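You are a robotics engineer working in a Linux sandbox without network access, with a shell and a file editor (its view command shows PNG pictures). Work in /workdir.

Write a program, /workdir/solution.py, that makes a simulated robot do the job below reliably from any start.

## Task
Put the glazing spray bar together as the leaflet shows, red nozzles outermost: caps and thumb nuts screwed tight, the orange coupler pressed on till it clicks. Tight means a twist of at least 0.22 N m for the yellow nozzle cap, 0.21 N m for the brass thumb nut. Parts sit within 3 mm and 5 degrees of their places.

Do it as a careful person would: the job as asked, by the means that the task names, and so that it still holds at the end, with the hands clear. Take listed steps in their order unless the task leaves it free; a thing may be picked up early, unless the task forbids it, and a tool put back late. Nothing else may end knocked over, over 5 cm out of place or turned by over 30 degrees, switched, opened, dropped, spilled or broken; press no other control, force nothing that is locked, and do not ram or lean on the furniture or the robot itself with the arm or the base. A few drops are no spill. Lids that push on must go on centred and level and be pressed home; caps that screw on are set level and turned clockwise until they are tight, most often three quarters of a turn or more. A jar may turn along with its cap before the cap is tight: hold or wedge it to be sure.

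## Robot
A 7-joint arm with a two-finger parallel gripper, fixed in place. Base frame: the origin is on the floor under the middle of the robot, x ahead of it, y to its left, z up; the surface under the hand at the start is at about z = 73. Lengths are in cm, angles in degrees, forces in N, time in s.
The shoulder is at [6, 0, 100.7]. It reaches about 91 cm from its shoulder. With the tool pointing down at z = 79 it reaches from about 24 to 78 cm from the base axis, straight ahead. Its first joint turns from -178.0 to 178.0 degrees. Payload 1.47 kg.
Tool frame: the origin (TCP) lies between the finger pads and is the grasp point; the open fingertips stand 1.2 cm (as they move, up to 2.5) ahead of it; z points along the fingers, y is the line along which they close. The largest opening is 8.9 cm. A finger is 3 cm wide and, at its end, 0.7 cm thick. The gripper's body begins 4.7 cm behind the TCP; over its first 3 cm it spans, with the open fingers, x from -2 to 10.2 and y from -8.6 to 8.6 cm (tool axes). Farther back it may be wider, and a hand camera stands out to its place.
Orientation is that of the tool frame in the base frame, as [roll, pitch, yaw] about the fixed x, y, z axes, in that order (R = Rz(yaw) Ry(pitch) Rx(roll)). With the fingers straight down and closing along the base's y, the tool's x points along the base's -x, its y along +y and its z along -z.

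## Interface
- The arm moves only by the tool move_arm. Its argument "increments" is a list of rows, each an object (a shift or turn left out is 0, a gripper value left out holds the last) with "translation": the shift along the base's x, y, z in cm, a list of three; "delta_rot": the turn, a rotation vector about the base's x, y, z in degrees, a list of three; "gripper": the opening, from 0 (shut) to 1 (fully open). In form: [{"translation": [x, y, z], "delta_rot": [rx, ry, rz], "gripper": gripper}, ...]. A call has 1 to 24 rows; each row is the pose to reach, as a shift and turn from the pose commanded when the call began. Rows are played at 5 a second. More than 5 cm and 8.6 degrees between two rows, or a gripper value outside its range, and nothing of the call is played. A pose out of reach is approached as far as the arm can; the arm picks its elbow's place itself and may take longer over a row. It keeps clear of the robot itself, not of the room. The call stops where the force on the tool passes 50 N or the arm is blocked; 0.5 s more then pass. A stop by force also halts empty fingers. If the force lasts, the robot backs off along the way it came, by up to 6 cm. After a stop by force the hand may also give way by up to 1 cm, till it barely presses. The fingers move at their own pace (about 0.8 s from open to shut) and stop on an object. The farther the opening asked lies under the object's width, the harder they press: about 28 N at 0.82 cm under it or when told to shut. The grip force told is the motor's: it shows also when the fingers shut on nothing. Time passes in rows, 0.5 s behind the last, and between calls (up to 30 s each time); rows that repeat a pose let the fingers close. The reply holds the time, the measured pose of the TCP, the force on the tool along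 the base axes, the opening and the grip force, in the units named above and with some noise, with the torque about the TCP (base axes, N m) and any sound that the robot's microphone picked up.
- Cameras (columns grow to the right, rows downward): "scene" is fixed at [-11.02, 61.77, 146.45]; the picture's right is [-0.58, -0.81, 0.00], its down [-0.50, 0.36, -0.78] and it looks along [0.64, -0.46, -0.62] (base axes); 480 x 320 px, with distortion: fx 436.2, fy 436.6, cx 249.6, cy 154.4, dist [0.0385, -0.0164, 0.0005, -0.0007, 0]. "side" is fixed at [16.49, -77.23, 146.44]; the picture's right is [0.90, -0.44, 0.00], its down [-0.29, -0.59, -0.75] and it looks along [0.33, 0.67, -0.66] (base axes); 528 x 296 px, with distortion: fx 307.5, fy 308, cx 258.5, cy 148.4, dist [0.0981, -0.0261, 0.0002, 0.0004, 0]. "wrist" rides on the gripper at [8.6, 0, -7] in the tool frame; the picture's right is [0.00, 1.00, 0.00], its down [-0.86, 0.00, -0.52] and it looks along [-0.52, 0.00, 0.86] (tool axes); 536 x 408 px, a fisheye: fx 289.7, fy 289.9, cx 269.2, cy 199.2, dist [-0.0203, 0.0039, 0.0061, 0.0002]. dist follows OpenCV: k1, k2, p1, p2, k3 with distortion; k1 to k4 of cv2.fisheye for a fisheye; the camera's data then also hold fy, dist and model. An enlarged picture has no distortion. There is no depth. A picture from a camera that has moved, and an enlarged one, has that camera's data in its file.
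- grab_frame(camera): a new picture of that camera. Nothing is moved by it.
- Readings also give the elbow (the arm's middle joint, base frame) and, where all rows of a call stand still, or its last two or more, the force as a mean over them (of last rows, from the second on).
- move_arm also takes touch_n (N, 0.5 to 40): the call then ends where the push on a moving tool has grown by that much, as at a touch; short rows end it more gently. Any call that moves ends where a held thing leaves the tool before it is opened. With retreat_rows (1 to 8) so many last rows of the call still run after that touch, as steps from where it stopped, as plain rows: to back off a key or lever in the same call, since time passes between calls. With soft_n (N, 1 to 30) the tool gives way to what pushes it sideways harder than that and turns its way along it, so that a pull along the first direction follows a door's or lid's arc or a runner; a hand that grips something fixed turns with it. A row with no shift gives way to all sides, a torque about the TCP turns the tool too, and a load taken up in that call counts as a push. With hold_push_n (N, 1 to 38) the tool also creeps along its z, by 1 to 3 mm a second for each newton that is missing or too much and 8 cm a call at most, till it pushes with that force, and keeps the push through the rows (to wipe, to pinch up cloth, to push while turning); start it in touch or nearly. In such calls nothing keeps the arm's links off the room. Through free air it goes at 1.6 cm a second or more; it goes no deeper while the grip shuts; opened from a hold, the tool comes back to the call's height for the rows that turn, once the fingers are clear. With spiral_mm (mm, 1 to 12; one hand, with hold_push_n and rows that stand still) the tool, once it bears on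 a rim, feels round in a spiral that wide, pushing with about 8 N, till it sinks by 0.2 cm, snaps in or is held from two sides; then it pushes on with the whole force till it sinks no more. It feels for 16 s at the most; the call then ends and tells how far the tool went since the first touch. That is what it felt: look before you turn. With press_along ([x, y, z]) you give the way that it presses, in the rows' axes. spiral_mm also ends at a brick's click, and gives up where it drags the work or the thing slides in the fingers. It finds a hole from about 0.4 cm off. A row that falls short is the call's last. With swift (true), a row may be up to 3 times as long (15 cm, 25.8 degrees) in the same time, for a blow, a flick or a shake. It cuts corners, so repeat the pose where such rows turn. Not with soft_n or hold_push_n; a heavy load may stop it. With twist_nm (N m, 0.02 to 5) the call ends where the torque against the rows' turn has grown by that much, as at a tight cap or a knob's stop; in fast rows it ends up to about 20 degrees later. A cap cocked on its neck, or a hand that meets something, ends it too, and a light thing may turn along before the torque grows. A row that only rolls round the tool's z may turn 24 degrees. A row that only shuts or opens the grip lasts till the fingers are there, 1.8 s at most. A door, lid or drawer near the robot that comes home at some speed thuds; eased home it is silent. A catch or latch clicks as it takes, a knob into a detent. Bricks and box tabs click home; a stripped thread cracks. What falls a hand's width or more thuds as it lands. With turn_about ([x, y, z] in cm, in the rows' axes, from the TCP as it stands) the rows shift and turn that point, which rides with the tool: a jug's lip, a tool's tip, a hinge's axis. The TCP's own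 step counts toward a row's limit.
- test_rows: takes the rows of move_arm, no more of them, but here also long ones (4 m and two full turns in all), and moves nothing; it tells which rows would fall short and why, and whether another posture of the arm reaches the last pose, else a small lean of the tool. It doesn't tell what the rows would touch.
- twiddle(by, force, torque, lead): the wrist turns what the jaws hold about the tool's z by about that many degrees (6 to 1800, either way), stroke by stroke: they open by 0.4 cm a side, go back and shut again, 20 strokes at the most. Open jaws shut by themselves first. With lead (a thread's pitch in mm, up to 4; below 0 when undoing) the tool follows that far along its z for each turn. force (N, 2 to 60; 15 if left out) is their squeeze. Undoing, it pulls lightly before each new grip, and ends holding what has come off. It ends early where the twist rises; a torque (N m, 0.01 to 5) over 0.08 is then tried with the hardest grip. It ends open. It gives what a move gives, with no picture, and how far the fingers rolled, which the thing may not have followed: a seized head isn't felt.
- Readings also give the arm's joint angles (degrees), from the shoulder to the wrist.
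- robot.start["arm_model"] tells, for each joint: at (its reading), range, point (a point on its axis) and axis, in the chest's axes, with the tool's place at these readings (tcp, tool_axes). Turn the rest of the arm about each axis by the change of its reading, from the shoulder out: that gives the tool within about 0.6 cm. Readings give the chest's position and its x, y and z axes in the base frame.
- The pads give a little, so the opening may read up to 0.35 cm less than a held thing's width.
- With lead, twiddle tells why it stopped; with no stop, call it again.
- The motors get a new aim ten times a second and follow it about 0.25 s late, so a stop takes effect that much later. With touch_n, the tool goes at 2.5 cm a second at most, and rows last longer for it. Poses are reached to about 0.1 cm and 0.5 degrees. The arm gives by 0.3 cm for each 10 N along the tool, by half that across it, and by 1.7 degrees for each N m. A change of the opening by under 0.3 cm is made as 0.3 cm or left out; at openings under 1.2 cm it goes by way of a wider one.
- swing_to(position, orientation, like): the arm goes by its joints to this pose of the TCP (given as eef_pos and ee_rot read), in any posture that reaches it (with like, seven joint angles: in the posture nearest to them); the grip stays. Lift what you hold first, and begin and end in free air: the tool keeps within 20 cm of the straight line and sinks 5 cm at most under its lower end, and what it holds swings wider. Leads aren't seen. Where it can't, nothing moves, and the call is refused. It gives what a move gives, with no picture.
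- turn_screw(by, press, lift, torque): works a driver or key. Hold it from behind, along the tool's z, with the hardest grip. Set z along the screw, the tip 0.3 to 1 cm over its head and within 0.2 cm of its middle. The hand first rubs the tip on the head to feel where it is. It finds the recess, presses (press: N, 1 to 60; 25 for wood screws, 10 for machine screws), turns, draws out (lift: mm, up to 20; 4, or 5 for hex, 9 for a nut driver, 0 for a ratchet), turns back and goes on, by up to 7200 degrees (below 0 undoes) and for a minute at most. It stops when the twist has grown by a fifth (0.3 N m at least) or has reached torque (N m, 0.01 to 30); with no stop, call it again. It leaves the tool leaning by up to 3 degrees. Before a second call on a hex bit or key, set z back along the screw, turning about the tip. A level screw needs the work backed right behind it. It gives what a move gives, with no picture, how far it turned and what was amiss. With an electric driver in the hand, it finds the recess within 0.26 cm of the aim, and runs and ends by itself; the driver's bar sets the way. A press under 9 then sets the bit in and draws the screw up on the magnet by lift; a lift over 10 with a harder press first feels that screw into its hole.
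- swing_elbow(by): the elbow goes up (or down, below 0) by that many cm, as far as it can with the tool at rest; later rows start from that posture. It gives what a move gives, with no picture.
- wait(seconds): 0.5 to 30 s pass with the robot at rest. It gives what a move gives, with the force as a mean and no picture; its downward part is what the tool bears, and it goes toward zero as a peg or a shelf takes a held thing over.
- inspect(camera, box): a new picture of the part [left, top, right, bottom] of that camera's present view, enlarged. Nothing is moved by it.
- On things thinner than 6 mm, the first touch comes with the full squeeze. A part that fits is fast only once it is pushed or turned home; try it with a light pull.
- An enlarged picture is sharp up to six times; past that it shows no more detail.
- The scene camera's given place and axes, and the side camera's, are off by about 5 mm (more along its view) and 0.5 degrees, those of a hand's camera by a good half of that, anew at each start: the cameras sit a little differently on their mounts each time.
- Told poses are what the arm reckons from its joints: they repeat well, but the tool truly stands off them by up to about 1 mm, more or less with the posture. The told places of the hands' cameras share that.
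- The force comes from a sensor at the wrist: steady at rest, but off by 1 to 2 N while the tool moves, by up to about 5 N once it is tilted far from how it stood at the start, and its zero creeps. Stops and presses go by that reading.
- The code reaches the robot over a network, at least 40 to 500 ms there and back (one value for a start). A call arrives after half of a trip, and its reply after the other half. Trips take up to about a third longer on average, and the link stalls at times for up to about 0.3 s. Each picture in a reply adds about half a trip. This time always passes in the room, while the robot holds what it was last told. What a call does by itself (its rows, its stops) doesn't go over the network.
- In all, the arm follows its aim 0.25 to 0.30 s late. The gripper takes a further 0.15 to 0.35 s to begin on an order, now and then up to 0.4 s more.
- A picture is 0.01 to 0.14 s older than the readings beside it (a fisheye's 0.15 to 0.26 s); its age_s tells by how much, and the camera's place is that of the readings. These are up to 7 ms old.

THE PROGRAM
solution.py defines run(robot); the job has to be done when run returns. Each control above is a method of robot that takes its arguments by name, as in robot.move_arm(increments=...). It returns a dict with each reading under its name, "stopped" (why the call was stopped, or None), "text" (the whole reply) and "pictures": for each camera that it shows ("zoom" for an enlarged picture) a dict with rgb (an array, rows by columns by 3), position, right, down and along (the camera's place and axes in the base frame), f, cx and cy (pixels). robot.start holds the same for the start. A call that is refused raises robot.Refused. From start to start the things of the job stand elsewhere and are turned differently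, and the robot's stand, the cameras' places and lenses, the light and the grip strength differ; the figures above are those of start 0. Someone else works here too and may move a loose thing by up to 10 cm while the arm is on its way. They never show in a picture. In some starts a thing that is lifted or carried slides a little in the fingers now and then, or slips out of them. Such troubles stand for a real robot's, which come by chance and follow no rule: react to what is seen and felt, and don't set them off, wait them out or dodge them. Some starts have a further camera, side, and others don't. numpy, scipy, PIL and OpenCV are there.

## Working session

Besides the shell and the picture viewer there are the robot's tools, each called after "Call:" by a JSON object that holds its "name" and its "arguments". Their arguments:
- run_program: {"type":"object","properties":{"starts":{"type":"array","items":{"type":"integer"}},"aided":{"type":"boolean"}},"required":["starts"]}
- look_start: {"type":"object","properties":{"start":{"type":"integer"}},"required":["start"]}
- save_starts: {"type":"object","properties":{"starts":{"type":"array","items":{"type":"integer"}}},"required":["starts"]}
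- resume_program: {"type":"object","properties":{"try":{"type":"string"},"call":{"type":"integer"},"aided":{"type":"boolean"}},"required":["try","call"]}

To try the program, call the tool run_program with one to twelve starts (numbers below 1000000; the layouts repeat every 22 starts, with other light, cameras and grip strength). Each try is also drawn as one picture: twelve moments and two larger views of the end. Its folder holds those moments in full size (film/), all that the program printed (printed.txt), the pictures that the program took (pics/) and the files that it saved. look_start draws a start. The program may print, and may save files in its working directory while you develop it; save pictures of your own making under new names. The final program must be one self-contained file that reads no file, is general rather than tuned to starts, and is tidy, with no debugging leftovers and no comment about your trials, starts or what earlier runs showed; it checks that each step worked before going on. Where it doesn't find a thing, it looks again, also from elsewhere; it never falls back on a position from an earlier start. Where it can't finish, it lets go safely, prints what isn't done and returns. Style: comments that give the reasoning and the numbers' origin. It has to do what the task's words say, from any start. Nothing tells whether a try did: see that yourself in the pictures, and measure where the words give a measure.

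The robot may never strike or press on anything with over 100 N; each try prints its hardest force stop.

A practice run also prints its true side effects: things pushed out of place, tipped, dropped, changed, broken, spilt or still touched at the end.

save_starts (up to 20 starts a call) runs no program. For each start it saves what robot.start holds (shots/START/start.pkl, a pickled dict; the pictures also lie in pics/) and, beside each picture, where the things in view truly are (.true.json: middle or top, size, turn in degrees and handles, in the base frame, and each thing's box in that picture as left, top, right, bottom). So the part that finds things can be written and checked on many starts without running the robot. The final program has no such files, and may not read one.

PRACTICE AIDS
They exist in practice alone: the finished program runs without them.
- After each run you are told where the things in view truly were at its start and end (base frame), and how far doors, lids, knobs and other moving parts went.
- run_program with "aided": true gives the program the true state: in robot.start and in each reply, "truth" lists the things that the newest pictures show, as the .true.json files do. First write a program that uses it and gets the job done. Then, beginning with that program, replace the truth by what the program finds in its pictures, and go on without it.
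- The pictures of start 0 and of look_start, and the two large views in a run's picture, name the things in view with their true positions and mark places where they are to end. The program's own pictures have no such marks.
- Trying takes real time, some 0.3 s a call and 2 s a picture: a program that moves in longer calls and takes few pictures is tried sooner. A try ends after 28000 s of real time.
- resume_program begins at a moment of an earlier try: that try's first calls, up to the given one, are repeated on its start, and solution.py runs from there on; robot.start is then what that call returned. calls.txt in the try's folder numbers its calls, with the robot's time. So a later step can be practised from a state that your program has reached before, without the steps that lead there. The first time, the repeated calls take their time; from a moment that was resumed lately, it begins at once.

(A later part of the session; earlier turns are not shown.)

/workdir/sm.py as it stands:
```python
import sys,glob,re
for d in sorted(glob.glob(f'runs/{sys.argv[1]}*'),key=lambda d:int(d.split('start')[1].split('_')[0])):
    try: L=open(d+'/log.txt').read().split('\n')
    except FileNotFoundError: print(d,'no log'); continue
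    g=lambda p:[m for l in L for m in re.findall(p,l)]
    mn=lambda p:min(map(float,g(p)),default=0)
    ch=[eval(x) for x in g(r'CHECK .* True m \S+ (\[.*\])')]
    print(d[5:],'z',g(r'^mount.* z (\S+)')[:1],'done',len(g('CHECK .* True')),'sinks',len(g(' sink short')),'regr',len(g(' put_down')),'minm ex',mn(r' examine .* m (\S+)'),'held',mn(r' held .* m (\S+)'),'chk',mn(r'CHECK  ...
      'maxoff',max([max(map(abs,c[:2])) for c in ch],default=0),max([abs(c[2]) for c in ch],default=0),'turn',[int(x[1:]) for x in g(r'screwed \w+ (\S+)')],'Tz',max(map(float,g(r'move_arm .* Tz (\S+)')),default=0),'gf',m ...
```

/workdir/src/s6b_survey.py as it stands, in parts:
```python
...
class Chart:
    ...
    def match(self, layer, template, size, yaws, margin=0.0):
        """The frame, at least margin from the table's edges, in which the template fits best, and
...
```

```bash
cd /workdir && cat src/s6_room.py src/s6c_examine.py; cat dev/spy.py dev/hooks.py dev/full.py
```

```text
# ---------------------------------------------------------------- keeping clear

def fingertip(opening):
    """How far the fingertips stand ahead of the TCP; measured by touching a table."""
    return float(np.interp(opening, [0, 1.2, 2, 3.5, 5, 7, 8.9],
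                           [2.40, 2.48, 2.49, 2.44, 2.24, 1.82, 1.18]))


def lattice(x, y, z, pitch):
    spans = [np.linspace(a, b, int(np.ceil((b - a) / pitch - 0.01)) + 1) for a, b in (x, y, z)]
    return np.stack(np.meshgrid(*spans), -1).reshape(-1, 3)


# The hand as points in the tool frame, from the robot's description and from pictures of it.
# A finger's points count from the middle of its tip's inner edge.
FINGER = np.vstack([lattice((-1.5, 1.5), (0, 0.7), (-1.3, 0), 0.75),
                    lattice((-1.5, 1.5), (0, 1.35), (-4.5, -1.4), 0.8),
                    lattice((-0.9, 0.9), (0.5, 3.2), (-6.2, -4.6), 1.8),
                    lattice((-0.9, 0.9), (1.0, 5.1), (-10, -6.3), 2.0)])
PALM = np.vstack([lattice((-2.8, 2.8), (-5, 5), (-8.7, -4.7), 2.0),
                  lattice((-5.5, 3.7), (-5, 5), (-16, -8.7), 2.5),
                  lattice((7.3, 10.6), (-1.5, 1.5), (-10.5, -4.7), 1.7),
                  lattice((4.5, 9), (-1.3, 1.3), (-13.5, -10.5), 3.0)])
ARM_RADIUS = 6.0
FULL_OPENING = 8.9


def finger_points(opening):
    finger = FINGER + [0.0, opening / 2, fingertip(opening)]
    return [finger, finger * [1, -1, 1]]


def hand_points(opening):
    return np.vstack(finger_points(opening) + [PALM])


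def slab(frame, middle, half, rounding=0.0):
    """A solid as one row: a box in this frame, grown sideways by the radius rounding."""
    return np.r_[frame.outer(middle), frame.R.ravel(), half, rounding]


def post(frame, x, y, radius, top, foot=0.0):
    return slab(frame, [x, y, (foot + top) / 2], [0, 0, (top - foot) / 2], radius)


def corners(solid):
    """Points that span a solid."""
    box = lattice(*((-half, half) for half in solid[12:15]), 8.0)
    rim = np.array([solid[15] * level(angle) for angle in range(0, 360, 30)])
    return Pose(solid[:3], solid[3:12].reshape(3, 3)).outer((box[:, None] + rim).reshape(-1, 3))


def distances(points, solids):
    """Each point's distance from the nearest solid; below zero inside one."""
    if not len(solids):
        return np.full(len(points), 99.0)
    S = np.array(solids)
    q = np.abs((points[None] - S[:, None, :3]) @ S[:, 3:12].reshape(-1, 3, 3)) - S[:, None, 12:15]

    def corner(a, b):
        return np.hypot(np.maximum(a, 0), np.maximum(b, 0)) + np.minimum(np.maximum(a, b), 0)

    return corner(corner(q[..., 0], q[..., 1]) - S[:, 15:], q[..., 2]).min(0)


# The leaflet is an A3 sheet that leans back; the tray holds small parts in eight holes.
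LEAFLET_HALF, LEAFLET_DEPTH, LEAFLET_TOP = 21.0, 14.6, 26.2
LEAFLET_OUTLINE = lattice((0, 1), (-1, 1), (0, 1), 0.5) * [LEAFLET_DEPTH, LEAFLET_HALF, 0]
LEAFLET_OUTLINE = np.vstack([LEAFLET_OUTLINE * [1.25, 1, 1],
                             LEAFLET_OUTLINE + LEAFLET_OUTLINE[:, :1] * UP * LEAFLET_TOP / LEAFLET_DEPTH])
TRAY_TOP = 2.4


def tray_solids(frame):
    return [slab(frame, [0, 0, TRAY_TOP / 2], [9.5, 5.5, TRAY_TOP / 2])]


def plate_solids(frame, foot, top):
    """The diamond that is both the bar's flange and the cover's plate."""
    middle, half = [0, 0, (foot + top) / 2], (top - foot) / 2
    return [slab(frame, middle, [0, length, half], width)
            for length, width in ((STUD_SPAN, 1.15), (3.4, 1.85), (1.4, 2.4), (0, 2.7))]


def bar_solids(frame):
    """The bar's frame lies under the housing, with x towards the ports."""
    return ([slab(frame, [14.3, 0, 2.15], [16.8, 1.8, 2.15]), post(frame, 0, 0, 2.4, HOUSING_TOP)]
            + [slab(frame, [x, 0, 0.4], [1.2, 5.4, 0.4]) for x in (-0.5, 29.2)]
            + plate_solids(frame, 5.3, HOUSING_TOP)
            + [post(frame, x, 0, 1.17, PORT_TOP) for x in PORTS_ALONG]
            + [post(frame, 0, y, 0.4, STUD_TOP, 5.3) for y in (-STUD_SPAN, STUD_SPAN)])


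class Part:
    """A part, where it is believed to be: from afar at first, and exactly once it is examined."""

    def __init__(self, kind, pose, examined=True):
        self.kind, self.pose, self.examined = kind, pose, examined

    @property
    def middle(self):
        return self.pose.at(self.kind.height / 2)

    def solids(self):
        if self.kind is COVER:
            return plate_solids(self.pose, 0, 0.5) + [post(self.pose, 0, 0, COVER.radius, COVER.height)]
        if self.examined:
            return [post(self.pose, 0, 0, self.kind.radius, self.kind.height)]
        # From afar its place is good to 0.4 cm, and it may be lying on its side.
        return [post(self.pose, 0, 0, max(self.kind.radius, self.kind.height / 2) + 0.4, self.kind.height)]


class Room:
    """What stands where. The frames of table, leaflet, tray and bar lie in the table's top."""

    def __init__(self, shoulder):
        self.shoulder = shoulder
        self.table = self.table_half = self.tone = self.leaflet = self.tray = self.bar = None
        self.loose, self.seats = [], leaflet_steps()

    @property
    def z(self):
        return self.table.p[2]

    @property
    def fitted(self):
        return [Part(seat.kind, self.bar * seat.home) for seat in self.seats if seat.done and self.bar]

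    def note(self, part):
        """Put a loose part first in line. It replaces the patches that it made when seen from afar."""
        size = max(part.kind.height / 2, part.kind.radius) + 1.0
        self.loose = [part] + [other for other in self.loose if other is not part and (
            across(other.middle, part.middle) > (1.0 if other.examined else size))]

    def on_table(self, points, margin=0.0):
        return (np.abs(self.table.inner(points)[..., :2]) < self.table_half - margin).all(-1)

    def tall_solids(self):
        """The walls that may stand behind and beside the table, and the leaflet on its stand."""
        x, y = self.table_half
        solids = [slab(self.table, [x + 1, 0, 0], [5, 200, 200]),
                  slab(self.table, [0, y + 13, 0], [200, 5, 200]),
                  slab(self.table, [0, -y - 13, 0], [200, 5, 200])]
        if self.leaflet:
            slope = np.degrees(np.arctan2(LEAFLET_DEPTH, LEAFLET_TOP))
            sheet = self.leaflet * Pose(np.zeros(3), turn([0, slope, 0]))
            length = np.hypot(LEAFLET_DEPTH, LEAFLET_TOP)
            solids.append(slab(sheet, [9.5, 0, length / 2], [10, LEAFLET_HALF + 0.7, length / 2 + 1]))
        return solids

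    def low_solids(self):
        return (tray_solids(self.tray) if self.tray else []) + (bar_solids(self.bar) if self.bar else [])

    def support(self, place):
        """How high over the table the tray or the bar is at this place."""
        heights = np.arange(0.05, 8.0, 0.1)
        inside = distances(np.c_[np.tile(place[:2], (len(heights), 1)), self.z + heights], self.low_solids()) < 0
        return heights[inside].max() + 0.05 if inside.any() else 0.0

    def solids(self, but=()):
        """Everything but the table's top and the given parts. The robot's own column is one."""
        solids = self.tall_solids() + self.low_solids()
        solids.append(post(Pose(self.shoulder), 0, 0, 8.0, 8.0, -40.0))
        return solids + [s for part in self.loose + self.fitted if part not in but for s in part.solids()]


# ---------------------------------------------------------------- a close look at one part

def colour_share(view, masks, kind, pose):
    """How much of the part's widest band has the part's colour in the picture."""
    band = circle(0.85 * kind.radius, kind.band[1] - 0.15)[0]
    if kind is COVER:
        band = segment([0, -5, 0.5], [0, 5, 0.5])[0]
    return sample(masks[kind.colour].astype(np.uint8), view.project(pose.outer(band)), True).mean()


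def lies(kind, pose, grounds):
    """The ways in which a part of this kind may lie with its middle over the same spot."""
    middle = pose.at(kind.height / 2)
    for ground in grounds:
        for tilt in kind.rests:
            for yaw in range(0, 360, 360 if tilt in (0, 180) else 15):
                axes = turn(UP * yaw) @ turn([0, tilt, 0])
                foot = middle - axes[:, 2] * kind.height / 2
                yield Pose([foot[0], foot[1], ground + kind.foot_height(tilt)], axes)


def examine(view, part, room):
    """What the part is and how it lies: (merit, kind, pose). A right fit earns 0.55 to 0.9."""
    masks = colour_masks(view, room.tone)
    kinds = (CAP, NUT) if part.kind.colour == "yellow" else (part.kind,)
    support = room.support(part.middle)
    small = view.shrunk(min(1.0, 20.0 / view.scale(part.middle)))

    def settle(kind, guess, picture, reaches):
        free = 0.6 if support else 0.15
        lying = 8 if 5 < guess.tilt < 175 or kind is COVER else 0
        pose, merit = refine(picture, kind.shape, guess, [2, 2, free, 4, 4, lying], reaches=reaches)
        return merit * min(1.0, 0.3 + 1.5 * colour_share(view, masks, kind, pose)), kind, pose

    def best(guesses, keep):
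        slid = sorted(((*slide(small, kind.shape, guess, 1.7), kind) for kind, guess in guesses),
                      key=lambda found: -found[1])
        coarse = sorted((settle(kind, pose, small, (5, 3, 2)) for pose, _, kind in slid[:3 * keep]),
                        key=lambda found: -found[0])
        return max((settle(kind, pose, view, (7, 5, 3, 2, 2)) for _, kind, pose in coarse[:keep]),
                   key=lambda found: found[0])

    expected = best([(kind, part.pose) for kind in kinds], 2)
    if expected[0] > 0.72 or part.kind is COVER:
        return expected
    guesses = [(kind, pose) for kind in kinds for pose in lies(kind, part.pose, {room.z, room.z + support})]
    if support and part.kind in (STRAINER, RED, GREEN):
        # It may hang in a hole, by its head or flange.
        guesses.append((part.kind, Pose([*part.middle[:2], room.z + support - part.kind.band[0]])))
    other = best(guesses, 5)
    return other if other[0] > expected[0] + 0.03 else expected
import pickle,time
LOG=open('log.txt','w'); PICS=[]; TAG=['']
def say(*a):
    print(*[np.round(x,2).tolist() if isinstance(x,np.ndarray) else round(float(x),3) if isinstance(x,(float,np.floating)) else (f'[{x.p[0]:.2f} {x.p[1]:.2f} {x.p[2]:.2f} t{x.tilt:.1f} y{x.yaw:.0f}]' if isinstance(x,Pose) else x) for x in a],file=LOG,flush=True)
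class Spy:
    def __init__(s,robot): s.r=robot; s.start=robot.start; s.Refused=robot.Refused; s.n=0; s.last=robot.start
    def fix(s):
        if 'wrist' not in s.start.get('pictures',{}): s.start=dict(s.start,pictures=s.r.grab_frame(camera='wrist')['pictures'])
        return s
    def __getattr__(s,name):
        def f(**k):
            try: r=getattr(s.r,name)(**k)
            except s.Refused as e: say('   REFUSED',name,str(e)[:200]); raise
            s.n+=1
            if name in('inspect','grab_frame'):
                for p in r['pictures'].values(): PICS.append(dict(p,tag=TAG[0],call=s.n,r={k:v for k,v in s.last.items() if k in('eef_pos','ee_rot','grip_width','joint angles')}))
                say(f'   #{s.n} pic {len(PICS)-1}'); return r
            s.last=r
            if name!='wait': say(f'   #{s.n} {name}',{a:b for a,b in k.items() if a not in('increments','position','orientation','like','turn_about')} or '',r['eef_pos'],'w',r['grip_width'],'gf',r['grip_force'],'F',r['force'],'Tz',r['wrist_torque'][2],*(['STOP',r['stopped']] if r['stopped'] else []),*[l for l in r['text'].split('\n') if any(w in l for w in('sound','heard','click','thud','crack'))])
            return r
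        return f
def dump(**k):
    for p in PICS:
        if 'rgb' in p: p['png']=cv2.imencode('.png',p.pop('rgb'))[1]
    pickle.dump(dict(k,pics=PICS),open('log.pkl','wb'))
def hook(owner,name,show):
    f=getattr(owner,name) if not isinstance(owner,dict) else owner[name]
    def g(*a,**k):
        old=TAG[0]
        if name in('look_at','look_at_held','aim','look_at_seat','calibrate','measure_bar','sweep'): TAG[0]=name
        t=time.process_time()
        try: r=f(*a,**k)
        finally: TAG[0]=old
        show(a,r,time.process_time()-t); return r
    if isinstance(owner,dict): owner[name]=g
    else: setattr(owner,name,g)
def note(**k): PICS[-1].update({a:(b.p,b.R) if isinstance(b,Pose) else b for a,b in k.items()})
SHAPES={k.shape:k.name for k in(FILTER,STRAINER,RED,GREEN,CAP,COVER,NUT,COUPLER)}; SHAPES.update({HOUSING:'housing',PORT:'port',STUD:'stud'})
G=globals()
hook(G,'fit',lambda a,r,t:(say(' fit',TAG[0] or '-',SHAPES[a[1]],'d',r[0].p-a[2].p,'tilt',round(r[0].tilt,1),'m',r[1],'pic',len(PICS)-1),r[1]>PICS[-1].get('merit',0) and note(shape=SHAPES[a[1]],guess=a[2],pose=r[0],merit=r[1])))
hook(G,'examine',lambda a,r,t:(say(' examine',a[1].kind.name,a[1].pose,'->',r[1].name,r[2],'m',r[0],'pic',len(PICS)-1,f'{t:.1f}s'),note(shape=r[1].name,kind0=a[1].kind.name,guess=a[1].pose,pose=r[2],merit=r[0],examined=a[1].examined)))
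def held_(a,r,t):
    arm=a[0].arm; say(' held',r,arm.hold.p,'axis',arm.hold.axis,'m',round(max(REF[-5:]),2),'pic',len(PICS)-1); note(shape=arm.held.kind.name,pose=arm.pose*arm.hold,merit=max(REF[-5:]))
REF=[]; hook(G,'refine',lambda a,r,t:REF.append(r[1]))
hook(Job,'look_at_held',held_)
hook(Job,'grab',lambda a,r,t:say(' grabbed',a[1].kind.name,'hold',a[0].arm.hold.p,'tool',a[2].pose,'after',a[2].lean_after,'drop',a[2].drop,'w',a[0].arm.opening))
hook(Job,'sink',lambda a,r,t:say(' sink short',r,'side',((a[0].arm.pose*a[0].arm.hold).p-(a[2]*a[0].arm.hold).p)[:2],'F',a[0].arm.force))
hook(Job,'screw',lambda a,r,t:(say(' screwed',r,round(sum(x for x in TURN if x<0)),'Tz',a[0].arm.torque[2]),TURN.clear()))
hook(Job,'press',lambda a,r,t:say(' pressed',r))
TURN=[]; hook(Job,'stroke',lambda a,r,t:TURN.append(r))
hook(Job,'check',lambda a,r,t:say('CHECK',a[1].kind.name,a[1].done,'m',PICS[-1].get('merit'),r and a[0].room.bar.inner(r.p)-a[1].home.p,r and r.tilt))
hook(Job,'calibrate',lambda a,r,t:say('mount',a[0].arm.mount.p,'z',a[0].room.z))
hook(Job,'read_sweep',lambda a,r,t:say('SURVEY bar',a[0].room.bar,'tray',a[0].room.tray,'leaflet',a[0].room.leaflet,len(a[0].room.loose),' '.join(f'{p.kind.colour[:3]}({p.pose.p[0]:.0f},{p.pose.p[1]:.0f})' for p in a[0].room.loose)))
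hook(Job,'measure_bar',lambda a,r,t:say('bar',a[0].room.bar))
hook(Planner,'put_down',lambda a,r,t:say(' put_down',r,f'{t:.1f}s'))
_si=Setback.__init__
def _init(s,*a): Exception.__init__(s,*a); say('SETBACK' if type(s) is Setback else ' noway',*a)
Setback.__init__=_init
def finish(job):
    r=job.room; P=lambda p:p and (p.p,p.R)
    dump(mount=P(job.arm.mount),tone=r.tone,table=P(r.table),half=r.table_half,bar=P(r.bar),tray=P(r.tray),leaflet=P(r.leaflet),shoulder=r.shoulder)
_run=run; JOBS=[]; hook(Job,'__init__',lambda a,r,t:JOBS.append(a[0]))
def run(robot):
    try: _run(Spy(robot))
    finally: finish(JOBS[0])
```

```bash
cd /workdir && cat nut.py; python3 nut.py 017_start5 4 x | cut -c1-200 | head -90; python3 sm.py 017 | cut -c1-260
```

```text
import sys,re
L=open(f'runs/{sys.argv[1]}/log.txt').read().split('\n'); k=int(sys.argv[2])
ends=[i for i,l in enumerate(L) if l.startswith(' screwed')]; e=ends[k]
b=max(i for i in range(e) if L[i].startswith(' grabbed'))
out=[]
for l in L[b:e+14]:
    m=re.match(r"   #(\d+) move_arm (\{.*\})? ?\[(.*?)\] w (\S+) gf (\S+) F (\[.*?\]) Tz (\S+)(.*)",l)
    if m:
        if float(m[5])<5 and len(sys.argv)<4: continue
        tag='T' if m[2] and 'twist' in m[2] else 't' if m[2] else '.'
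        if tag=='.' and len(sys.argv)<4: print(f'({m[4]} {m[7]})',end=''); continue
        print(f'\n#{m[1]}',tag,m[3],'w',m[4],m[6],m[7],'STOP' if 'STOP' in m[8] else '',end=' ')
    elif not l.startswith('   #') and not l.startswith(' fit - brass'): print('\n'+l[:130],end='')
print()

 grabbed brass nut hold [0.08, -0.0, 2.95] tool [45.53 -33.37 76.01 t179.8 y-105] after None drop 0.0 w 3.0
 fit - stud d [-0.04, 0.04, 0.06] tilt 0.4 m 0.891 pic 117
 held True [0.1, -0.01, 2.99] axis [-0.0, 0.0, -1.0] m 0.87 pic 118
#634 t 55.05, -18.51, 84.17 w 3.0 [-0.2, 0.1, -0.8] 0.01  
 held True [0.11, -0.0, 2.98] axis [-0.0, 0.0, -1.0] m 0.87 pic 119
#637 t 55.08, -18.54, 83.34 w 3.0 [-0.4, 0.2, 0.0] 0.02 STOP 
 sink short 0.022 side [0.02, 0.05] F [-0.3, 0.0, -0.1]
#639 T 55.08, -18.46, 83.26 w 3.0 [-0.3, -0.9, 3.4] 0.03  
#640 . 55.08, -18.46, 83.26 w 4.0 [0.0, 0.0, -0.2] 0.01  
#641 . 54.96, -18.25, 83.03 w 4.0 [-0.2, -0.2, -0.6] 0.0  
#642 . 54.94, -18.27, 83.02 w 2.92 [-0.2, -0.1, -0.3] 0.01  
#643 T 55.08, -18.79, 82.97 w 2.92 [2.1, -1.9, -0.1] 0.02  
#644 . 55.07, -18.64, 83.05 w 4.04 [-0.1, -0.1, -0.2] 0.01  
#645 . 54.99, -18.17, 83.04 w 4.04 [-0.1, -0.1, -0.3] 0.01  
#646 . 54.93, -18.23, 83.03 w 2.95 [-2.5, -1.0, 0.2] 0.0  
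#647 T 55.07, -18.79, 82.98 w 2.95 [2.0, -3.0, -0.1] 0.03  
#648 . 55.06, -18.66, 83.08 w 3.96 [-0.2, -0.2, -0.3] 0.01  
#649 . 54.93, -18.21, 83.07 w 3.96 [0.3, -0.3, -0.3] 0.01  
#650 . 54.88, -18.17, 83.09 w 3.0 [-1.5, -0.3, 0.3] 0.0  
#651 T 55.09, -18.88, 83.03 w 3.0 [-2.2, -3.6, 0.2] 0.03  
#652 . 55.09, -18.88, 83.03 w 4.0 [-0.3, 0.0, -0.3] 0.01  
#653 . 54.89, -17.81, 83.06 w 4.0 [-0.1, 0.3, -0.3] 0.01  
#654 . 54.81, -17.91, 83.06 w 2.95 [-3.2, -0.6, 0.6] -0.02  
#655 T 55.1, -19.14, 82.97 w 2.95 [-2.0, -3.6, -0.3] 0.05  
#656 . 55.1, -19.15, 82.97 w 4.0 [-0.1, 0.0, -0.3] 0.01  
#657 . 54.77, -17.58, 83.02 w 4.0 [-0.3, 0.1, -0.3] 0.01  
#658 . 54.67, -17.62, 83.04 w 2.88 [-2.9, -0.6, 0.7] -0.02  
#659 T 55.11, -19.45, 82.99 w 2.88 [-0.2, -5.0, -0.3] 0.04  
#660 . 55.1, -19.46, 82.99 w 3.96 [-0.1, -0.2, -0.3] 0.01  
#661 . 54.73, -17.17, 83.04 w 3.96 [-0.1, -0.5, -0.1] 0.01  
#662 . 54.52, -17.28, 83.03 w 2.95 [-3.8, -0.8, 1.2] -0.02  
#663 T 55.15, -19.81, 82.98 w 2.95 [-4.9, -3.9, -0.4] 0.11  
#664 . 55.14, -19.81, 82.98 w 3.96 [-0.1, -0.1, -0.1] 0.01  
#665 . 54.62, -16.91, 83.04 w 3.96 [0.0, -0.1, -0.1] 0.01  
#666 . 54.45, -17.02, 83.0 w 2.92 [-3.3, -0.5, 1.1] -0.03  
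#667 T 55.12, -20.23, 82.97 w 2.88 [-1.8, -5.7, 0.0] 0.07  
#668 . 55.11, -20.24, 82.97 w 3.96 [0.1, -0.1, -0.2] 0.01  
#669 . 54.48, -16.33, 83.06 w 3.96 [-0.5, 0.4, -0.1] 0.0  
#670 . 54.26, -15.66, 82.78 w 0.0 [-4.2, 8.8, -0.3] -0.01  
#671 T 56.72, -16.03, 82.8 w 0.0 [0.0, 0.3, -0.2] 0.01 STOP 
#672 . 56.73, -16.03, 82.8 w 0.0 [0.0, 0.1, -0.1] 0.01  
#673 . 56.81, -16.09, 82.8 w 0.0 [-0.2, 0.4, 0.1] 0.0  
#674 . 56.81, -16.1, 82.8 w 0.0 [-0.1, 0.2, 0.0] 0.0  
#675 . 56.91, -16.15, 82.82 w 0.0 [0.1, 0.3, 0.0] 0.0  
#676 . 56.9, -16.16, 82.81 w 0.0 [-0.1, 0.1, -0.1] 0.01  
#677 . 56.98, -16.24, 82.82 w 0.0 [0.0, 0.2, -0.1] 0.01  
#678 . 56.98, -16.24, 82.81 w 0.0 [0.0, 0.2, -0.2] 0.01  
#679 . 57.07, -16.27, 82.81 w 0.0 [0.0, 0.5, 0.1] 0.0  
#680 . 57.07, -16.28, 82.81 w 0.0 [0.1, 0.3, 0.0] 0.01  
#681 . 57.14, -16.32, 82.83 w 0.0 [1.3, 1.6, -0.3] 0.0  
#682 . 57.16, -16.35, 82.83 w 0.0 [0.4, 2.5, 0.2] -0.02  
#683 . 57.18, -16.37, 82.83 w 0.0 [0.0, 2.6, 0.3] -0.02  
#684 . 57.16, -16.46, 82.77 w 4.0 [0.0, -0.2, 0.0] 0.01  
#685 . 54.29, -15.66, 82.76 w 4.0 [0.1, 0.1, -0.5] 0.0  
#686 . 54.31, -15.57, 82.75 w 0.0 [-1.2, 1.1, -0.8] -0.01  
#687 T 54.54, -21.49, 82.76 w 0.0 [0.0, -2.3, -0.2] 0.0  
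#688 . 54.66, -21.4, 82.78 w 4.0 [-0.2, -0.3, -0.2] 0.01  
#689 . 54.58, -15.4, 82.77 w 4.0 [0.0, -0.1, -0.4] 0.0  
#690 . 54.59, -15.41, 82.77 w 0.0 [-0.1, 0.0, -0.1] 0.0  
#691 T 54.4, -21.45, 82.81 w 0.0 [1.1, -2.0, -0.5] -0.02  
#692 . 54.4, -21.42, 82.79 w 4.0 [0.0, 0.0, -0.2] 0.0  
#693 . 54.48, -15.4, 82.76 w 4.0 [0.1, 0.0, 0.0] 0.0  
#694 . 54.49, -15.42, 82.77 w 0.0 [0.1, -0.1, -0.1] 0.01  
#695 T 54.45, -21.44, 82.79 w 0.0 [0.6, -1.8, -0.6] -0.01  
#696 . 54.48, -21.4, 82.78 w 4.0 [0.0, -0.1, -0.1] 0.01  
#697 . 54.47, -15.42, 82.82 w 4.0 [0.0, 0.4, -0.2] 0.01  
#698 . 54.45, -15.42, 82.81 w 0.0 [0.0, 0.0, -0.3] -0.01  
#699 T 54.45, -21.43, 82.74 w 0.0 [0.2, -0.9, -0.1] 0.0  
#700 . 54.45, -21.43, 82.74 w 4.0 [0.0, 0.1, -0.1] 0.01  
#701 . 54.51, -15.34, 82.8 w 4.0 [0.1, -0.2, -0.1] 0.01  
#702 . 54.54, -15.37, 82.77 w 0.0 [0.1, 0.0, -0.1] 0.0  
#703 T 54.4, -21.4, 82.82 w 0.0 [-0.2, -0.7, -0.5] 0.01  
#704 . 54.39, -21.43, 82.83 w 4.0 [-0.1, -0.1, -0.3] 0.01  
#705 . 54.52, -15.41, 82.78 w 4.0 [0.1, 0.1, 0.0] 0.0  
#706 . 54.53, -15.4, 82.79 w 0.0 [0.2, 0.2, -0.2] 0.0  
#707 T 54.34, -21.45, 82.78 w 0.0 [0.6, -0.7, -0.5] -0.01  
#708 . 54.34, -21.45, 82.78 w 4.0 [0.3, -0.1, -0.1] 0.01  
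#709 . 54.6, -15.35, 82.78 w 4.0 [0.1, 0.0, 0.0] 0.01  
#710 . 54.62, -15.35, 82.79 w 0.0 [0.2, 0.0, -0.1] 0.01  
#711 T 54.21, -21.44, 82.77 w 0.0 [-0.3, -2.0, -0.3] 0.0  
#712 . 54.29, -21.37, 82.77 w 4.0 [0.0, 0.2, -0.1] 0.01  
#713 . 54.59, -15.39, 82.8 w 4.0 [0.0, -0.1, -0.1] 0.01  
#714 . 54.6, -15.42, 82.82 w 0.0 [0.1, 0.0, -0.1] 0.01  
#715 T 54.38, -21.44, 82.77 w 0.0 [0.2, -1.2, -0.2] 0.01  
#716 . 54.43, -21.41, 82.78 w 4.0 [0.1, 0.1, -0.1] 0.01  
#717 . 54.48, -15.36, 82.8 w 4.0 [-0.3, 0.3, -0.1] 0.01  
#718 . 54.49, -15.38, 82.82 w 0.0 [0.1, 0.0, -0.1] 0.01  
 screwed False -3287 Tz 0.01
#719 . 54.49, -15.38, 82.83 w 1.08 [0.1, 0.2, -0.2] 0.01  
017_start2 z ['73.131'] done 17 sinks 23 regr 10 minm ex 0.465 held 0.59 chk 0.674 maxoff 0.17 0.21 turn [1117, 1181, 1108, 1084, 2166, 1595] Tz 0.35 gf 28.9 heard ['snap'] noway 1
017_start4 z ['72.992'] done 17 sinks 20 regr 4 minm ex 0.013 held 0.56 chk 0.682 maxoff 0.12 0.11 turn [1084, 1098, 1083, 1084, 2183, 3340, 449] Tz 0.43 gf 29.0 heard ['snap'] noway 0
017_start5 z ['73.02'] done 17 sinks 17 regr 6 minm ex 0.777 held 0.56 chk 0.727 maxoff 0.15 0.18 turn [1092, 1084, 1090, 1082, 3287, 399, 2186] Tz 0.5 gf 28.7 heard ['snap'] noway 2
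017_start6 z ['73.041'] done 17 sinks 19 regr 4 minm ex 0.541 held 0.66 chk 0.719 maxoff 0.12 0.12 turn [1094, 1088, 1083, 1094, 2180, 2172] Tz 0.3 gf 28.7 heard ['snap'] noway 0
017_start7 z ['73.01'] done 17 sinks 19 regr 2 minm ex 0.097 held 0.41 chk 0.483 maxoff 0.13 0.13 turn [1087, 1086, 1087, 1082, 2181, 1716] Tz 0.44 gf 28.8 heard ['snap'] noway 0
017_start8 z ['73.101'] done 17 sinks 19 regr 3 minm ex 0.698 held 0.64 chk 0.678 maxoff 0.1 0.13 turn [1083, 1087, 1087, 1080, 2188, 2189] Tz 0.4 gf 28.6 heard ['snap'] noway 0
017_start9 z ['73.25'] done 17 sinks 17 regr 2 minm ex 0.757 held 0.61 chk 0.731 maxoff 0.23 0.13 turn [1084, 1099, 1088, 1085, 2166, 2171] Tz 0.36 gf 28.6 heard ['snap'] noway 0
017_start10 z ['72.99'] done 17 sinks 20 regr 2 minm ex 0.734 held 0.6 chk 0.656 maxoff 0.26 0.11 turn [1084, 1089, 1082, 1088, 3333, 634, 2166] Tz 0.47 gf 28.7 heard ['snap'] noway 0
017_start11 z ['73.07'] done 16 sinks 16 regr 3 minm ex 0.092 held 0.64 chk 0.706 maxoff 0.15 0.15 turn [1090, 1084, 1084, 1083, 3359, 1445, 2170] Tz 0.47 gf 28.7 heard [] noway 0
```

```bash
cd /workdir && for s in 2 4 5 6 7 8 9 10 11; do echo == $s; grep -n "SETBACK\|REFUSED\|noway" runs/017_start$s/log.txt | cut -c1-260; done; echo; tail -22 runs/017_start7/log.txt | cut -c1-170
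```

```text
== 2
99:SETBACK the fingers missed the blue strainer
285:   REFUSED swing_to it found no way there; nothing moved
286: noway the arm refused a move
460:SETBACK no red nozzle was found that could be picked up
== 4
97:SETBACK the blue strainer isn't where it was
951:SETBACK the brass nut doesn't sit right
== 5
161:SETBACK the blue strainer slipped out of the fingers
234:   REFUSED swing_to it found no way there; nothing moved
235: noway the arm refused a move
241:   REFUSED swing_to it found no way there; nothing moved
242: noway the arm refused a move
783:SETBACK the brass nut doesn't sit right
975:SETBACK the orange coupler slipped out of the fingers
== 6
555:SETBACK the fingers missed the yellow cap
== 7
68:SETBACK the white filter isn't where it was
491:SETBACK the yellow cap doesn't sit in the fingers as it should
== 8
== 9
459:SETBACK the yellow cap slipped out of the fingers
552:SETBACK no yellow cap was found that could be picked up
588:SETBACK no yellow cap was found that could be picked up
624:SETBACK no yellow cap was found that could be picked up
== 10
724:SETBACK the brass nut doesn't sit right
== 11
547:SETBACK the fingers missed the yellow cap
820:SETBACK the brass nut doesn't sit right
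987:SETBACK no orange coupler was found that could be picked up
1019:SETBACK no orange coupler was found that could be picked up
1054:SETBACK the orange coupler isn't where it was
1085:SETBACK no orange coupler was found that could be picked up
1115:SETBACK no orange coupler was found that could be picked up
1150:SETBACK the orange coupler isn't where it was
1181:SETBACK no orange coupler was found that could be picked up
1210:SETBACK no orange coupler was found that could be picked up
1243:SETBACK the orange coupler isn't where it was

   #849 move_arm  [55.06, -9.72, 86.18] w 1.2 gf 28.1 F [-2.6, 0.6, 17.4] Tz -0.02
   #850 move_arm  [55.07, -9.72, 86.18] w 1.2 gf 27.9 F [-3.3, 0.9, 19.1] Tz -0.01
   #851 move_arm  [55.07, -9.71, 86.17] w 1.2 gf 28.2 F [-4.1, 1.0, 20.9] Tz -0.01
   #852 move_arm  [55.06, -9.71, 86.17] w 1.2 gf 28.0 F [-3.2, 0.4, 21.8] Tz -0.01
   #853 move_arm  [55.07, -9.71, 86.17] w 1.2 gf 27.6 F [-3.9, 0.6, 23.5] Tz -0.02
   #854 move_arm  [55.05, -9.71, 86.17] w 1.2 gf 28.1 F [-2.5, 0.9, 24.5] Tz -0.01
   #855 move_arm  [55.06, -9.7, 86.14] w 1.2 gf 27.8 F [-3.9, 1.3, 27.6] Tz -0.02
   #856 move_arm  [55.04, -9.69, 86.14] w 1.2 gf 27.8 F [-2.5, 0.8, 27.1] Tz -0.01
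   #857 move_arm  [55.06, -9.7, 86.03] w 1.2 gf 27.7 F [-3.1, 0.9, 28.6] Tz -0.02
   #858 move_arm  [55.06, -9.68, 85.97] w 1.2 gf 28.0 F [-3.5, 1.1, 29.6] Tz -0.02
   #859 move_arm  [55.01, -9.7, 85.87] w 1.2 gf 28.0 F [-2.3, 0.4, 28.7] Tz -0.02 heard: snap
   #860 move_arm  [55.01, -9.69, 85.87] w 1.2 gf 28.0 F [5.8, -1.4, 15.4] Tz -0.03
 pressed True
   #861 move_arm  [55.0, -9.7, 85.86] w 2.27 gf 0.1 F [0.2, -0.1, -0.2] Tz -0.02
   #862 move_arm {'touch_n': 8} [54.44, -9.6, 86.02] w 2.33 gf 1.4 F [2.7, -2.2, 0.6] Tz -0.03 STOP stopped in row 3: the force on the tool changed by as much as was aske
   #864 pic 139
 fit - orange coupler d [-0.11, -0.06, 0.02] tilt 0.9 m 0.78 pic 139
 fit - orange coupler d [0.02, 0.44, -0.1] tilt 0.2 m 0.33 pic 139
 fit - orange coupler d [0.2, 0.5, 0.04] tilt 0.6 m 0.322 pic 139
CHECK orange coupler True m 0.78 [-0.05, 0.12, 0.02] 0.858
   #865 move_arm {'touch_n': 8} [54.36, -9.64, 86.34] w 2.33 gf 2.0 F [3.5, -1.5, -1.4] Tz -0.02 STOP stopped in row 2: the force on the tool changed by as much as was as
   #866 move_arm {'touch_n': 6} [54.35, -9.64, 86.45] w 2.33 gf 1.2 F [2.2, -0.8, 0.1] Tz -0.02 STOP stopped in row 1: the force on the tool changed by as much as was ask
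```

```bash
cd /workdir && python3 nut.py 017_start4 5 x | cut -c1-120 | sed -n 1,60p | grep " T \|w 2\.\|sink"; for s in 2 4 5 6 7 8 9 10 11; do grep -h -A3 "grabbed brass\|grabbed yellow" runs/017_start$s/log.txt | grep "grabbed" | awk '{print $2,$3,$5,$6,$7}' | head -0; done; python3 - <<'E'
import re,glob,collections,numpy as np
D=collections.defaultdict(list)
for f in sorted(glob.glob('/workdir/runs/017_start*/log.txt')):
    name=None;first=False
    for l in open(f):
        m=re.match(r" grabbed (.*) hold \[(.*?)\].*after (\S+)",l)
        if m: name=m[1]; h0=eval(m[2]); first=m[3]=='None'
        m=re.match(r" held True \[(.*?)\] axis \[(.*?)\]",l)
        if m and first: D[name].append(list(h0)+list(eval(m[1]))); first=False
for k,v in D.items():
    v=np.array(v); print(k,len(v),'grab',np.round(np.median(v[:,:3],0),2),'held',np.round(np.median(v[:,3:],0),2),'sd',np.round(v[:,3:].std(0),2))
E
```

```text
 sink short 0.34 side [0.04, -0.02] F [-0.4, 0.4, -1.0]
 sink short 0.364 side [-0.04, 0.0] F [-1.0, 0.3, -0.7]
#701 t 65.25, -10.86, 83.37 w 2.94 [2.3, -0.7, -3.0] -0.03 STOP 
 sink short 0.335 side [0.07, 0.05] F [-0.2, 0.1, -0.7]
#704 . 65.24, -10.86, 83.81 w 2.94 [-0.3, 0.2, -1.0] -0.02  
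#705 . 65.29, -10.76, 83.89 w 2.94 [-0.6, 0.1, -0.9] -0.01  
#706 t 65.31, -10.83, 83.35 w 2.94 [-0.2, 0.0, 0.1] -0.03 STOP 
 sink short 0.082 side [-0.02, -0.07] F [0.0, 0.0, -0.2]
#708 T 65.36, -10.85, 83.29 w 2.94 [-0.8, -3.1, 2.2] 0.0  
#711 . 65.1, -10.52, 83.04 w 2.88 [-3.1, -0.8, 0.4] -0.03  
#712 T 65.42, -11.24, 83.01 w 2.88 [-0.8, -5.4, -0.2] 0.01  
#715 . 64.83, -10.14, 83.01 w 2.94 [-4.4, -1.5, 1.0] -0.04  
#716 T 65.55, -11.7, 82.96 w 2.94 [-2.9, -4.5, -0.4] 0.04  
#719 . 64.6, -9.78, 83.05 w 2.94 [-5.7, -1.9, 1.5] -0.09  
#720 T 65.66, -12.1, 82.99 w 2.94 [-4.1, -4.7, -0.5] 0.05  
#723 . 64.39, -9.38, 83.01 w 2.88 [-5.7, -2.0, 2.3] -0.12  
#724 T 65.71, -12.54, 82.96 w 2.88 [-2.1, -6.2, -0.5] 0.06  
#728 T 65.46, -7.85, 82.85 w 0.0 [-1.3, -0.2, -0.5] -0.01 STOP 
white filter 9 grab [-0.02  0.    4.54] held [-0.03  0.01  4.55] sd [0.02 0.01 0.04]
blue strainer 36 grab [0.01 0.   4.49] held [0.01 0.   4.52] sd [0.06 0.02 0.05]
red nozzle 18 grab [0.01 0.   3.59] held [0.02 0.   3.62] sd [0.04 0.01 0.04]
green nozzle 18 grab [0.   0.   3.59] held [-0.02  0.    3.65] sd [0.05 0.01 0.05]
yellow cap 36 grab [-0.01  0.    3.16] held [-0.    0.    3.17] sd [0.04 0.01 0.04]
cover 9 grab [0.   0.   3.13] held [-0.01  0.    3.19] sd [0.04 0.   0.04]
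brass nut 18 grab [0.01 0.   2.96] held [0.02 0.   3.  ] sd [0.05 0.01 0.05]
orange coupler 8 grab [-0.04  0.    4.88] held [-0.02  0.    4.97] sd [0.08 0.01 0.04]
```

```bash
cd /workdir && for s in 2 4 5 6 8 9 10; do echo == $s; grep -B3 -A2 "^ pressed" runs/017_start$s/log.txt | cut -c1-130; done; echo; grep -B45 "^ pressed" runs/017_start7/log.txt | head -34 | cut -c1-130
```

```text
== 2
   #1022 move_arm  [39.59, -5.94, 86.17] w 1.25 gf 28.0 F [-4.5, 1.2, 19.0] Tz -0.01
   #1023 move_arm  [39.54, -5.9, 86.09] w 1.25 gf 28.0 F [-4.1, 0.7, 19.3] Tz 0.0 heard: snap
   #1024 move_arm  [39.53, -5.9, 86.09] w 1.25 gf 28.2 F [1.4, -0.8, 9.1] Tz 0.0
 pressed True
   #1025 move_arm  [39.53, -5.9, 86.09] w 2.3 gf 0.0 F [0.3, 0.0, 0.5] Tz -0.02
   #1026 move_arm {'touch_n': 8} [39.24, -5.92, 91.12] w 2.3 gf 0.1 F [0.1, 0.2, 0.5] Tz -0.02
== 4
   #986 move_arm  [70.28, -8.14, 86.17] w 1.22 gf 27.3 F [-3.8, 0.9, 19.6] Tz -0.01
   #987 move_arm  [70.24, -8.18, 86.07] w 1.22 gf 27.6 F [-3.7, 0.2, 20.2] Tz -0.03 heard: snap
   #988 move_arm  [70.23, -8.19, 86.07] w 1.22 gf 28.6 F [1.5, -0.3, 13.0] Tz -0.05
 pressed True
   #989 move_arm  [70.24, -8.19, 86.07] w 2.27 gf 0.1 F [-0.7, 0.5, -0.5] Tz -0.02
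   #990 move_arm {'touch_n': 8} [69.82, -8.06, 90.4] w 2.27 gf 0.0 F [-0.9, 0.5, -0.7] Tz -0.02
== 5
   #1011 move_arm  [49.09, -18.35, 86.26] w 1.2 gf 27.9 F [-3.3, 1.0, 23.6] Tz 0.0
   #1012 move_arm  [49.06, -18.36, 86.17] w 1.2 gf 27.8 F [-2.2, -0.1, 23.2] Tz 0.01 heard: snap
   #1013 move_arm  [49.05, -18.36, 86.17] w 1.2 gf 27.8 F [2.9, -2.2, 13.3] Tz 0.02
 pressed True
   #1014 move_arm  [49.05, -18.37, 86.17] w 2.28 gf 0.1 F [0.0, 0.1, 0.5] Tz 0.0
   #1015 move_arm {'touch_n': 8} [48.56, -18.14, 90.85] w 2.28 gf 0.1 F [-0.1, 0.0, 0.4] Tz -0.01
== 6
   #829 move_arm  [54.16, -16.26, 86.17] w 1.2 gf 27.8 F [-3.8, 1.0, 16.1] Tz -0.06
   #830 move_arm  [54.11, -16.21, 86.09] w 1.2 gf 28.6 F [-6.2, 2.4, 19.0] Tz -0.08 heard: snap
   #831 move_arm  [54.1, -16.21, 86.09] w 1.2 gf 28.0 F [1.1, 0.7, 8.4] Tz -0.1
 pressed True
   #832 move_arm  [54.1, -16.2, 86.1] w 2.28 gf 0.0 F [-0.3, -0.2, -0.7] Tz -0.06
   #833 move_arm {'touch_n': 8} [53.86, -16.17, 90.98] w 2.28 gf 0.1 F [-0.2, -0.1, -0.7] Tz -0.06
== 8
   #757 move_arm  [64.52, 4.03, 86.24] w 1.21 gf 27.5 F [-3.9, -0.2, 22.8] Tz -0.04
   #758 move_arm  [64.5, 4.06, 86.14] w 1.21 gf 28.2 F [-4.7, -0.1, 24.4] Tz -0.05 heard: snap
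   #759 move_arm  [64.49, 4.06, 86.14] w 1.21 gf 28.0 F [2.8, -0.1, 14.3] Tz -0.05
 pressed True
   #760 move_arm  [64.5, 4.06, 86.14] w 2.26 gf 0.0 F [-0.2, -0.2, -0.2] Tz -0.03
   #761 move_arm {'touch_n': 8} [63.97, 4.03, 90.47] w 2.26 gf 0.0 F [-0.2, -0.1, -0.1] Tz -0.04
== 9
   #924 move_arm  [55.42, 15.95, 86.45] w 1.15 gf 28.2 F [-3.1, -1.0, 23.5] Tz -0.01
   #925 move_arm  [55.39, 15.94, 86.35] w 1.21 gf 27.6 F [-4.5, -1.4, 25.7] Tz -0.01 heard: snap
   #926 move_arm  [55.38, 15.93, 86.35] w 1.21 gf 28.2 F [2.6, 0.9, 13.0] Tz -0.01
 pressed True
   #927 move_arm  [55.39, 15.94, 86.35] w 2.29 gf 0.0 F [0.1, -0.1, -0.1] Tz -0.01
   #928 move_arm {'touch_n': 8} [54.84, 15.78, 90.85] w 2.29 gf 0.0 F [-0.1, -0.1, -0.1] Tz -0.01
== 10
   #887 move_arm  [32.28, -44.39, 86.09] w 1.2 gf 28.3 F [-2.1, 2.8, 28.3] Tz 0.0
   #888 move_arm  [32.27, -44.35, 86.01] w 1.2 gf 27.7 F [0.2, 3.1, 27.9] Tz -0.01 heard: snap
   #889 move_arm  [32.3, -44.3, 85.95] w 1.2 gf 27.5 F [1.9, -3.4, 14.7] Tz 0.0
 pressed True
   #890 move_arm  [32.31, -44.3, 85.95] w 2.28 gf 0.0 F [-0.2, -0.3, 0.1] Tz -0.01
   #891 move_arm {'touch_n': 8} [31.97, -43.73, 90.35] w 2.28 gf 0.0 F [-0.4, -0.4, 0.1] Tz 0.0

   #818 move_arm {'touch_n': 2} [39.54, 17.23, 75.84] w 2.6 gf 27.3 F [0.5, 0.2, 0.4] Tz 0.05 STOP stopped in row 8: the force on 
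   #819 move_arm  [39.54, 17.23, 75.84] w 3.65 gf 0.1 F [0.4, 0.3, -0.5] Tz 0.05
   #820 move_arm {'touch_n': 8} [40.0, 14.64, 79.82] w 3.65 gf 0.0 F [0.4, 0.2, -0.5] Tz 0.05
   #821 swing_to  [40.03, 14.63, 91.05] w 3.65 gf 0.0 F [0.4, 0.4, -0.6] Tz 0.07
   #822 swing_to  [39.22, 19.03, 83.46] w 3.65 gf 0.1 F [0.4, -0.3, -0.2] Tz -0.02
   #823 move_arm  [39.22, 19.02, 83.46] w 2.45 gf 0.0 F [0.6, -0.4, -0.3] Tz -0.02
   #825 pic 135
 examine orange coupler [39.25 19.02 73.04 t0.4 y99] -> orange coupler [39.35 18.91 73.06 t1.2 y99] m 0.781 pic 135 0.1s
   #826 move_arm {'touch_n': 4} [39.28, 19.13, 81.76] w 2.45 gf 0.0 F [0.3, -0.3, 0.0] Tz -0.01
   #827 move_arm {'touch_n': 3} [39.31, 18.99, 77.92] w 2.45 gf 0.0 F [0.5, -0.2, -0.3] Tz -0.02
   #828 move_arm  [39.31, 19.0, 77.92] w 1.2 gf 28.0 F [0.5, -0.2, -0.3] Tz -0.02
   #829 move_arm {'touch_n': 6} [39.34, 18.97, 78.91] w 1.2 gf 27.9 F [0.3, -0.4, -0.6] Tz -0.03
   #830 move_arm {'touch_n': 6} [39.31, 18.99, 82.91] w 1.2 gf 27.9 F [0.3, -0.3, -0.5] Tz -0.02
 grabbed orange coupler hold [0.02, 0.01, 4.86] tool [39.32 19.01 77.94 t178.8 y105] after None drop 0.0 w 1.2
   #831 swing_to  [54.56, -10.98, 95.07] w 1.2 gf 27.9 F [0.2, -0.3, -0.2] Tz -0.02
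   #832 swing_to  [54.59, -10.83, 90.48] w 1.2 gf 28.4 F [0.2, -0.6, -0.9] Tz -0.02
   #834 pic 136
 fit - cover d [-0.16, -0.05, -0.09] tilt 0.5 m 0.733 pic 136
   #835 pic 137
 held True [0.09, 0.02, 4.97] axis [-0.01, -0.0, -1.0] m 0.65 pic 137
   #836 move_arm {'touch_n': 4} [55.0, -9.75, 87.9] w 1.2 gf 28.0 F [0.4, -0.4, -0.3] Tz -0.02
   #838 pic 138
 held True [0.08, 0.02, 4.97] axis [-0.01, -0.0, -1.0] m 0.66 pic 138
   #839 move_arm {'touch_n': 3} [55.02, -9.74, 86.2] w 1.2 gf 28.0 F [0.6, 0.0, 0.0] Tz -0.02 STOP stopped in row 11: the force on
 sink short 0.227 side [0.01, -0.03] F [0.6, -0.1, -0.1]
   #841 move_arm  [55.05, -9.75, 86.19] w 1.2 gf 27.8 F [0.6, -0.2, 1.9] Tz -0.01
   #842 move_arm  [55.02, -9.73, 86.19] w 1.2 gf 27.7 F [0.9, -0.4, 3.4] Tz -0.01
   #843 move_arm  [55.07, -9.74, 86.18] w 1.2 gf 28.1 F [-0.5, -0.1, 6.9] Tz -0.02
   #844 move_arm  [55.07, -9.71, 86.19] w 1.2 gf 27.8 F [-1.2, 0.1, 8.5] Tz -0.01
   #845 move_arm  [55.07, -9.72, 86.19] w 1.2 gf 27.9 F [-1.5, 1.1, 10.1] Tz -0.02
   #846 move_arm  [55.06, -9.71, 86.19] w 1.2 gf 27.8 F [-1.5, -0.1, 11.3] Tz -0.01
   #847 move_arm  [55.06, -9.71, 86.19] w 1.2 gf 27.3 F [-1.6, 0.8, 12.9] Tz -0.01
   #848 move_arm  [55.07, -9.72, 86.18] w 1.2 gf 28.1 F [-2.2, 0.9, 14.7] Tz -0.01
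   #849 move_arm  [55.06, -9.72, 86.18] w 1.2 gf 28.1 F [-2.6, 0.6, 17.4] Tz -0.02
```

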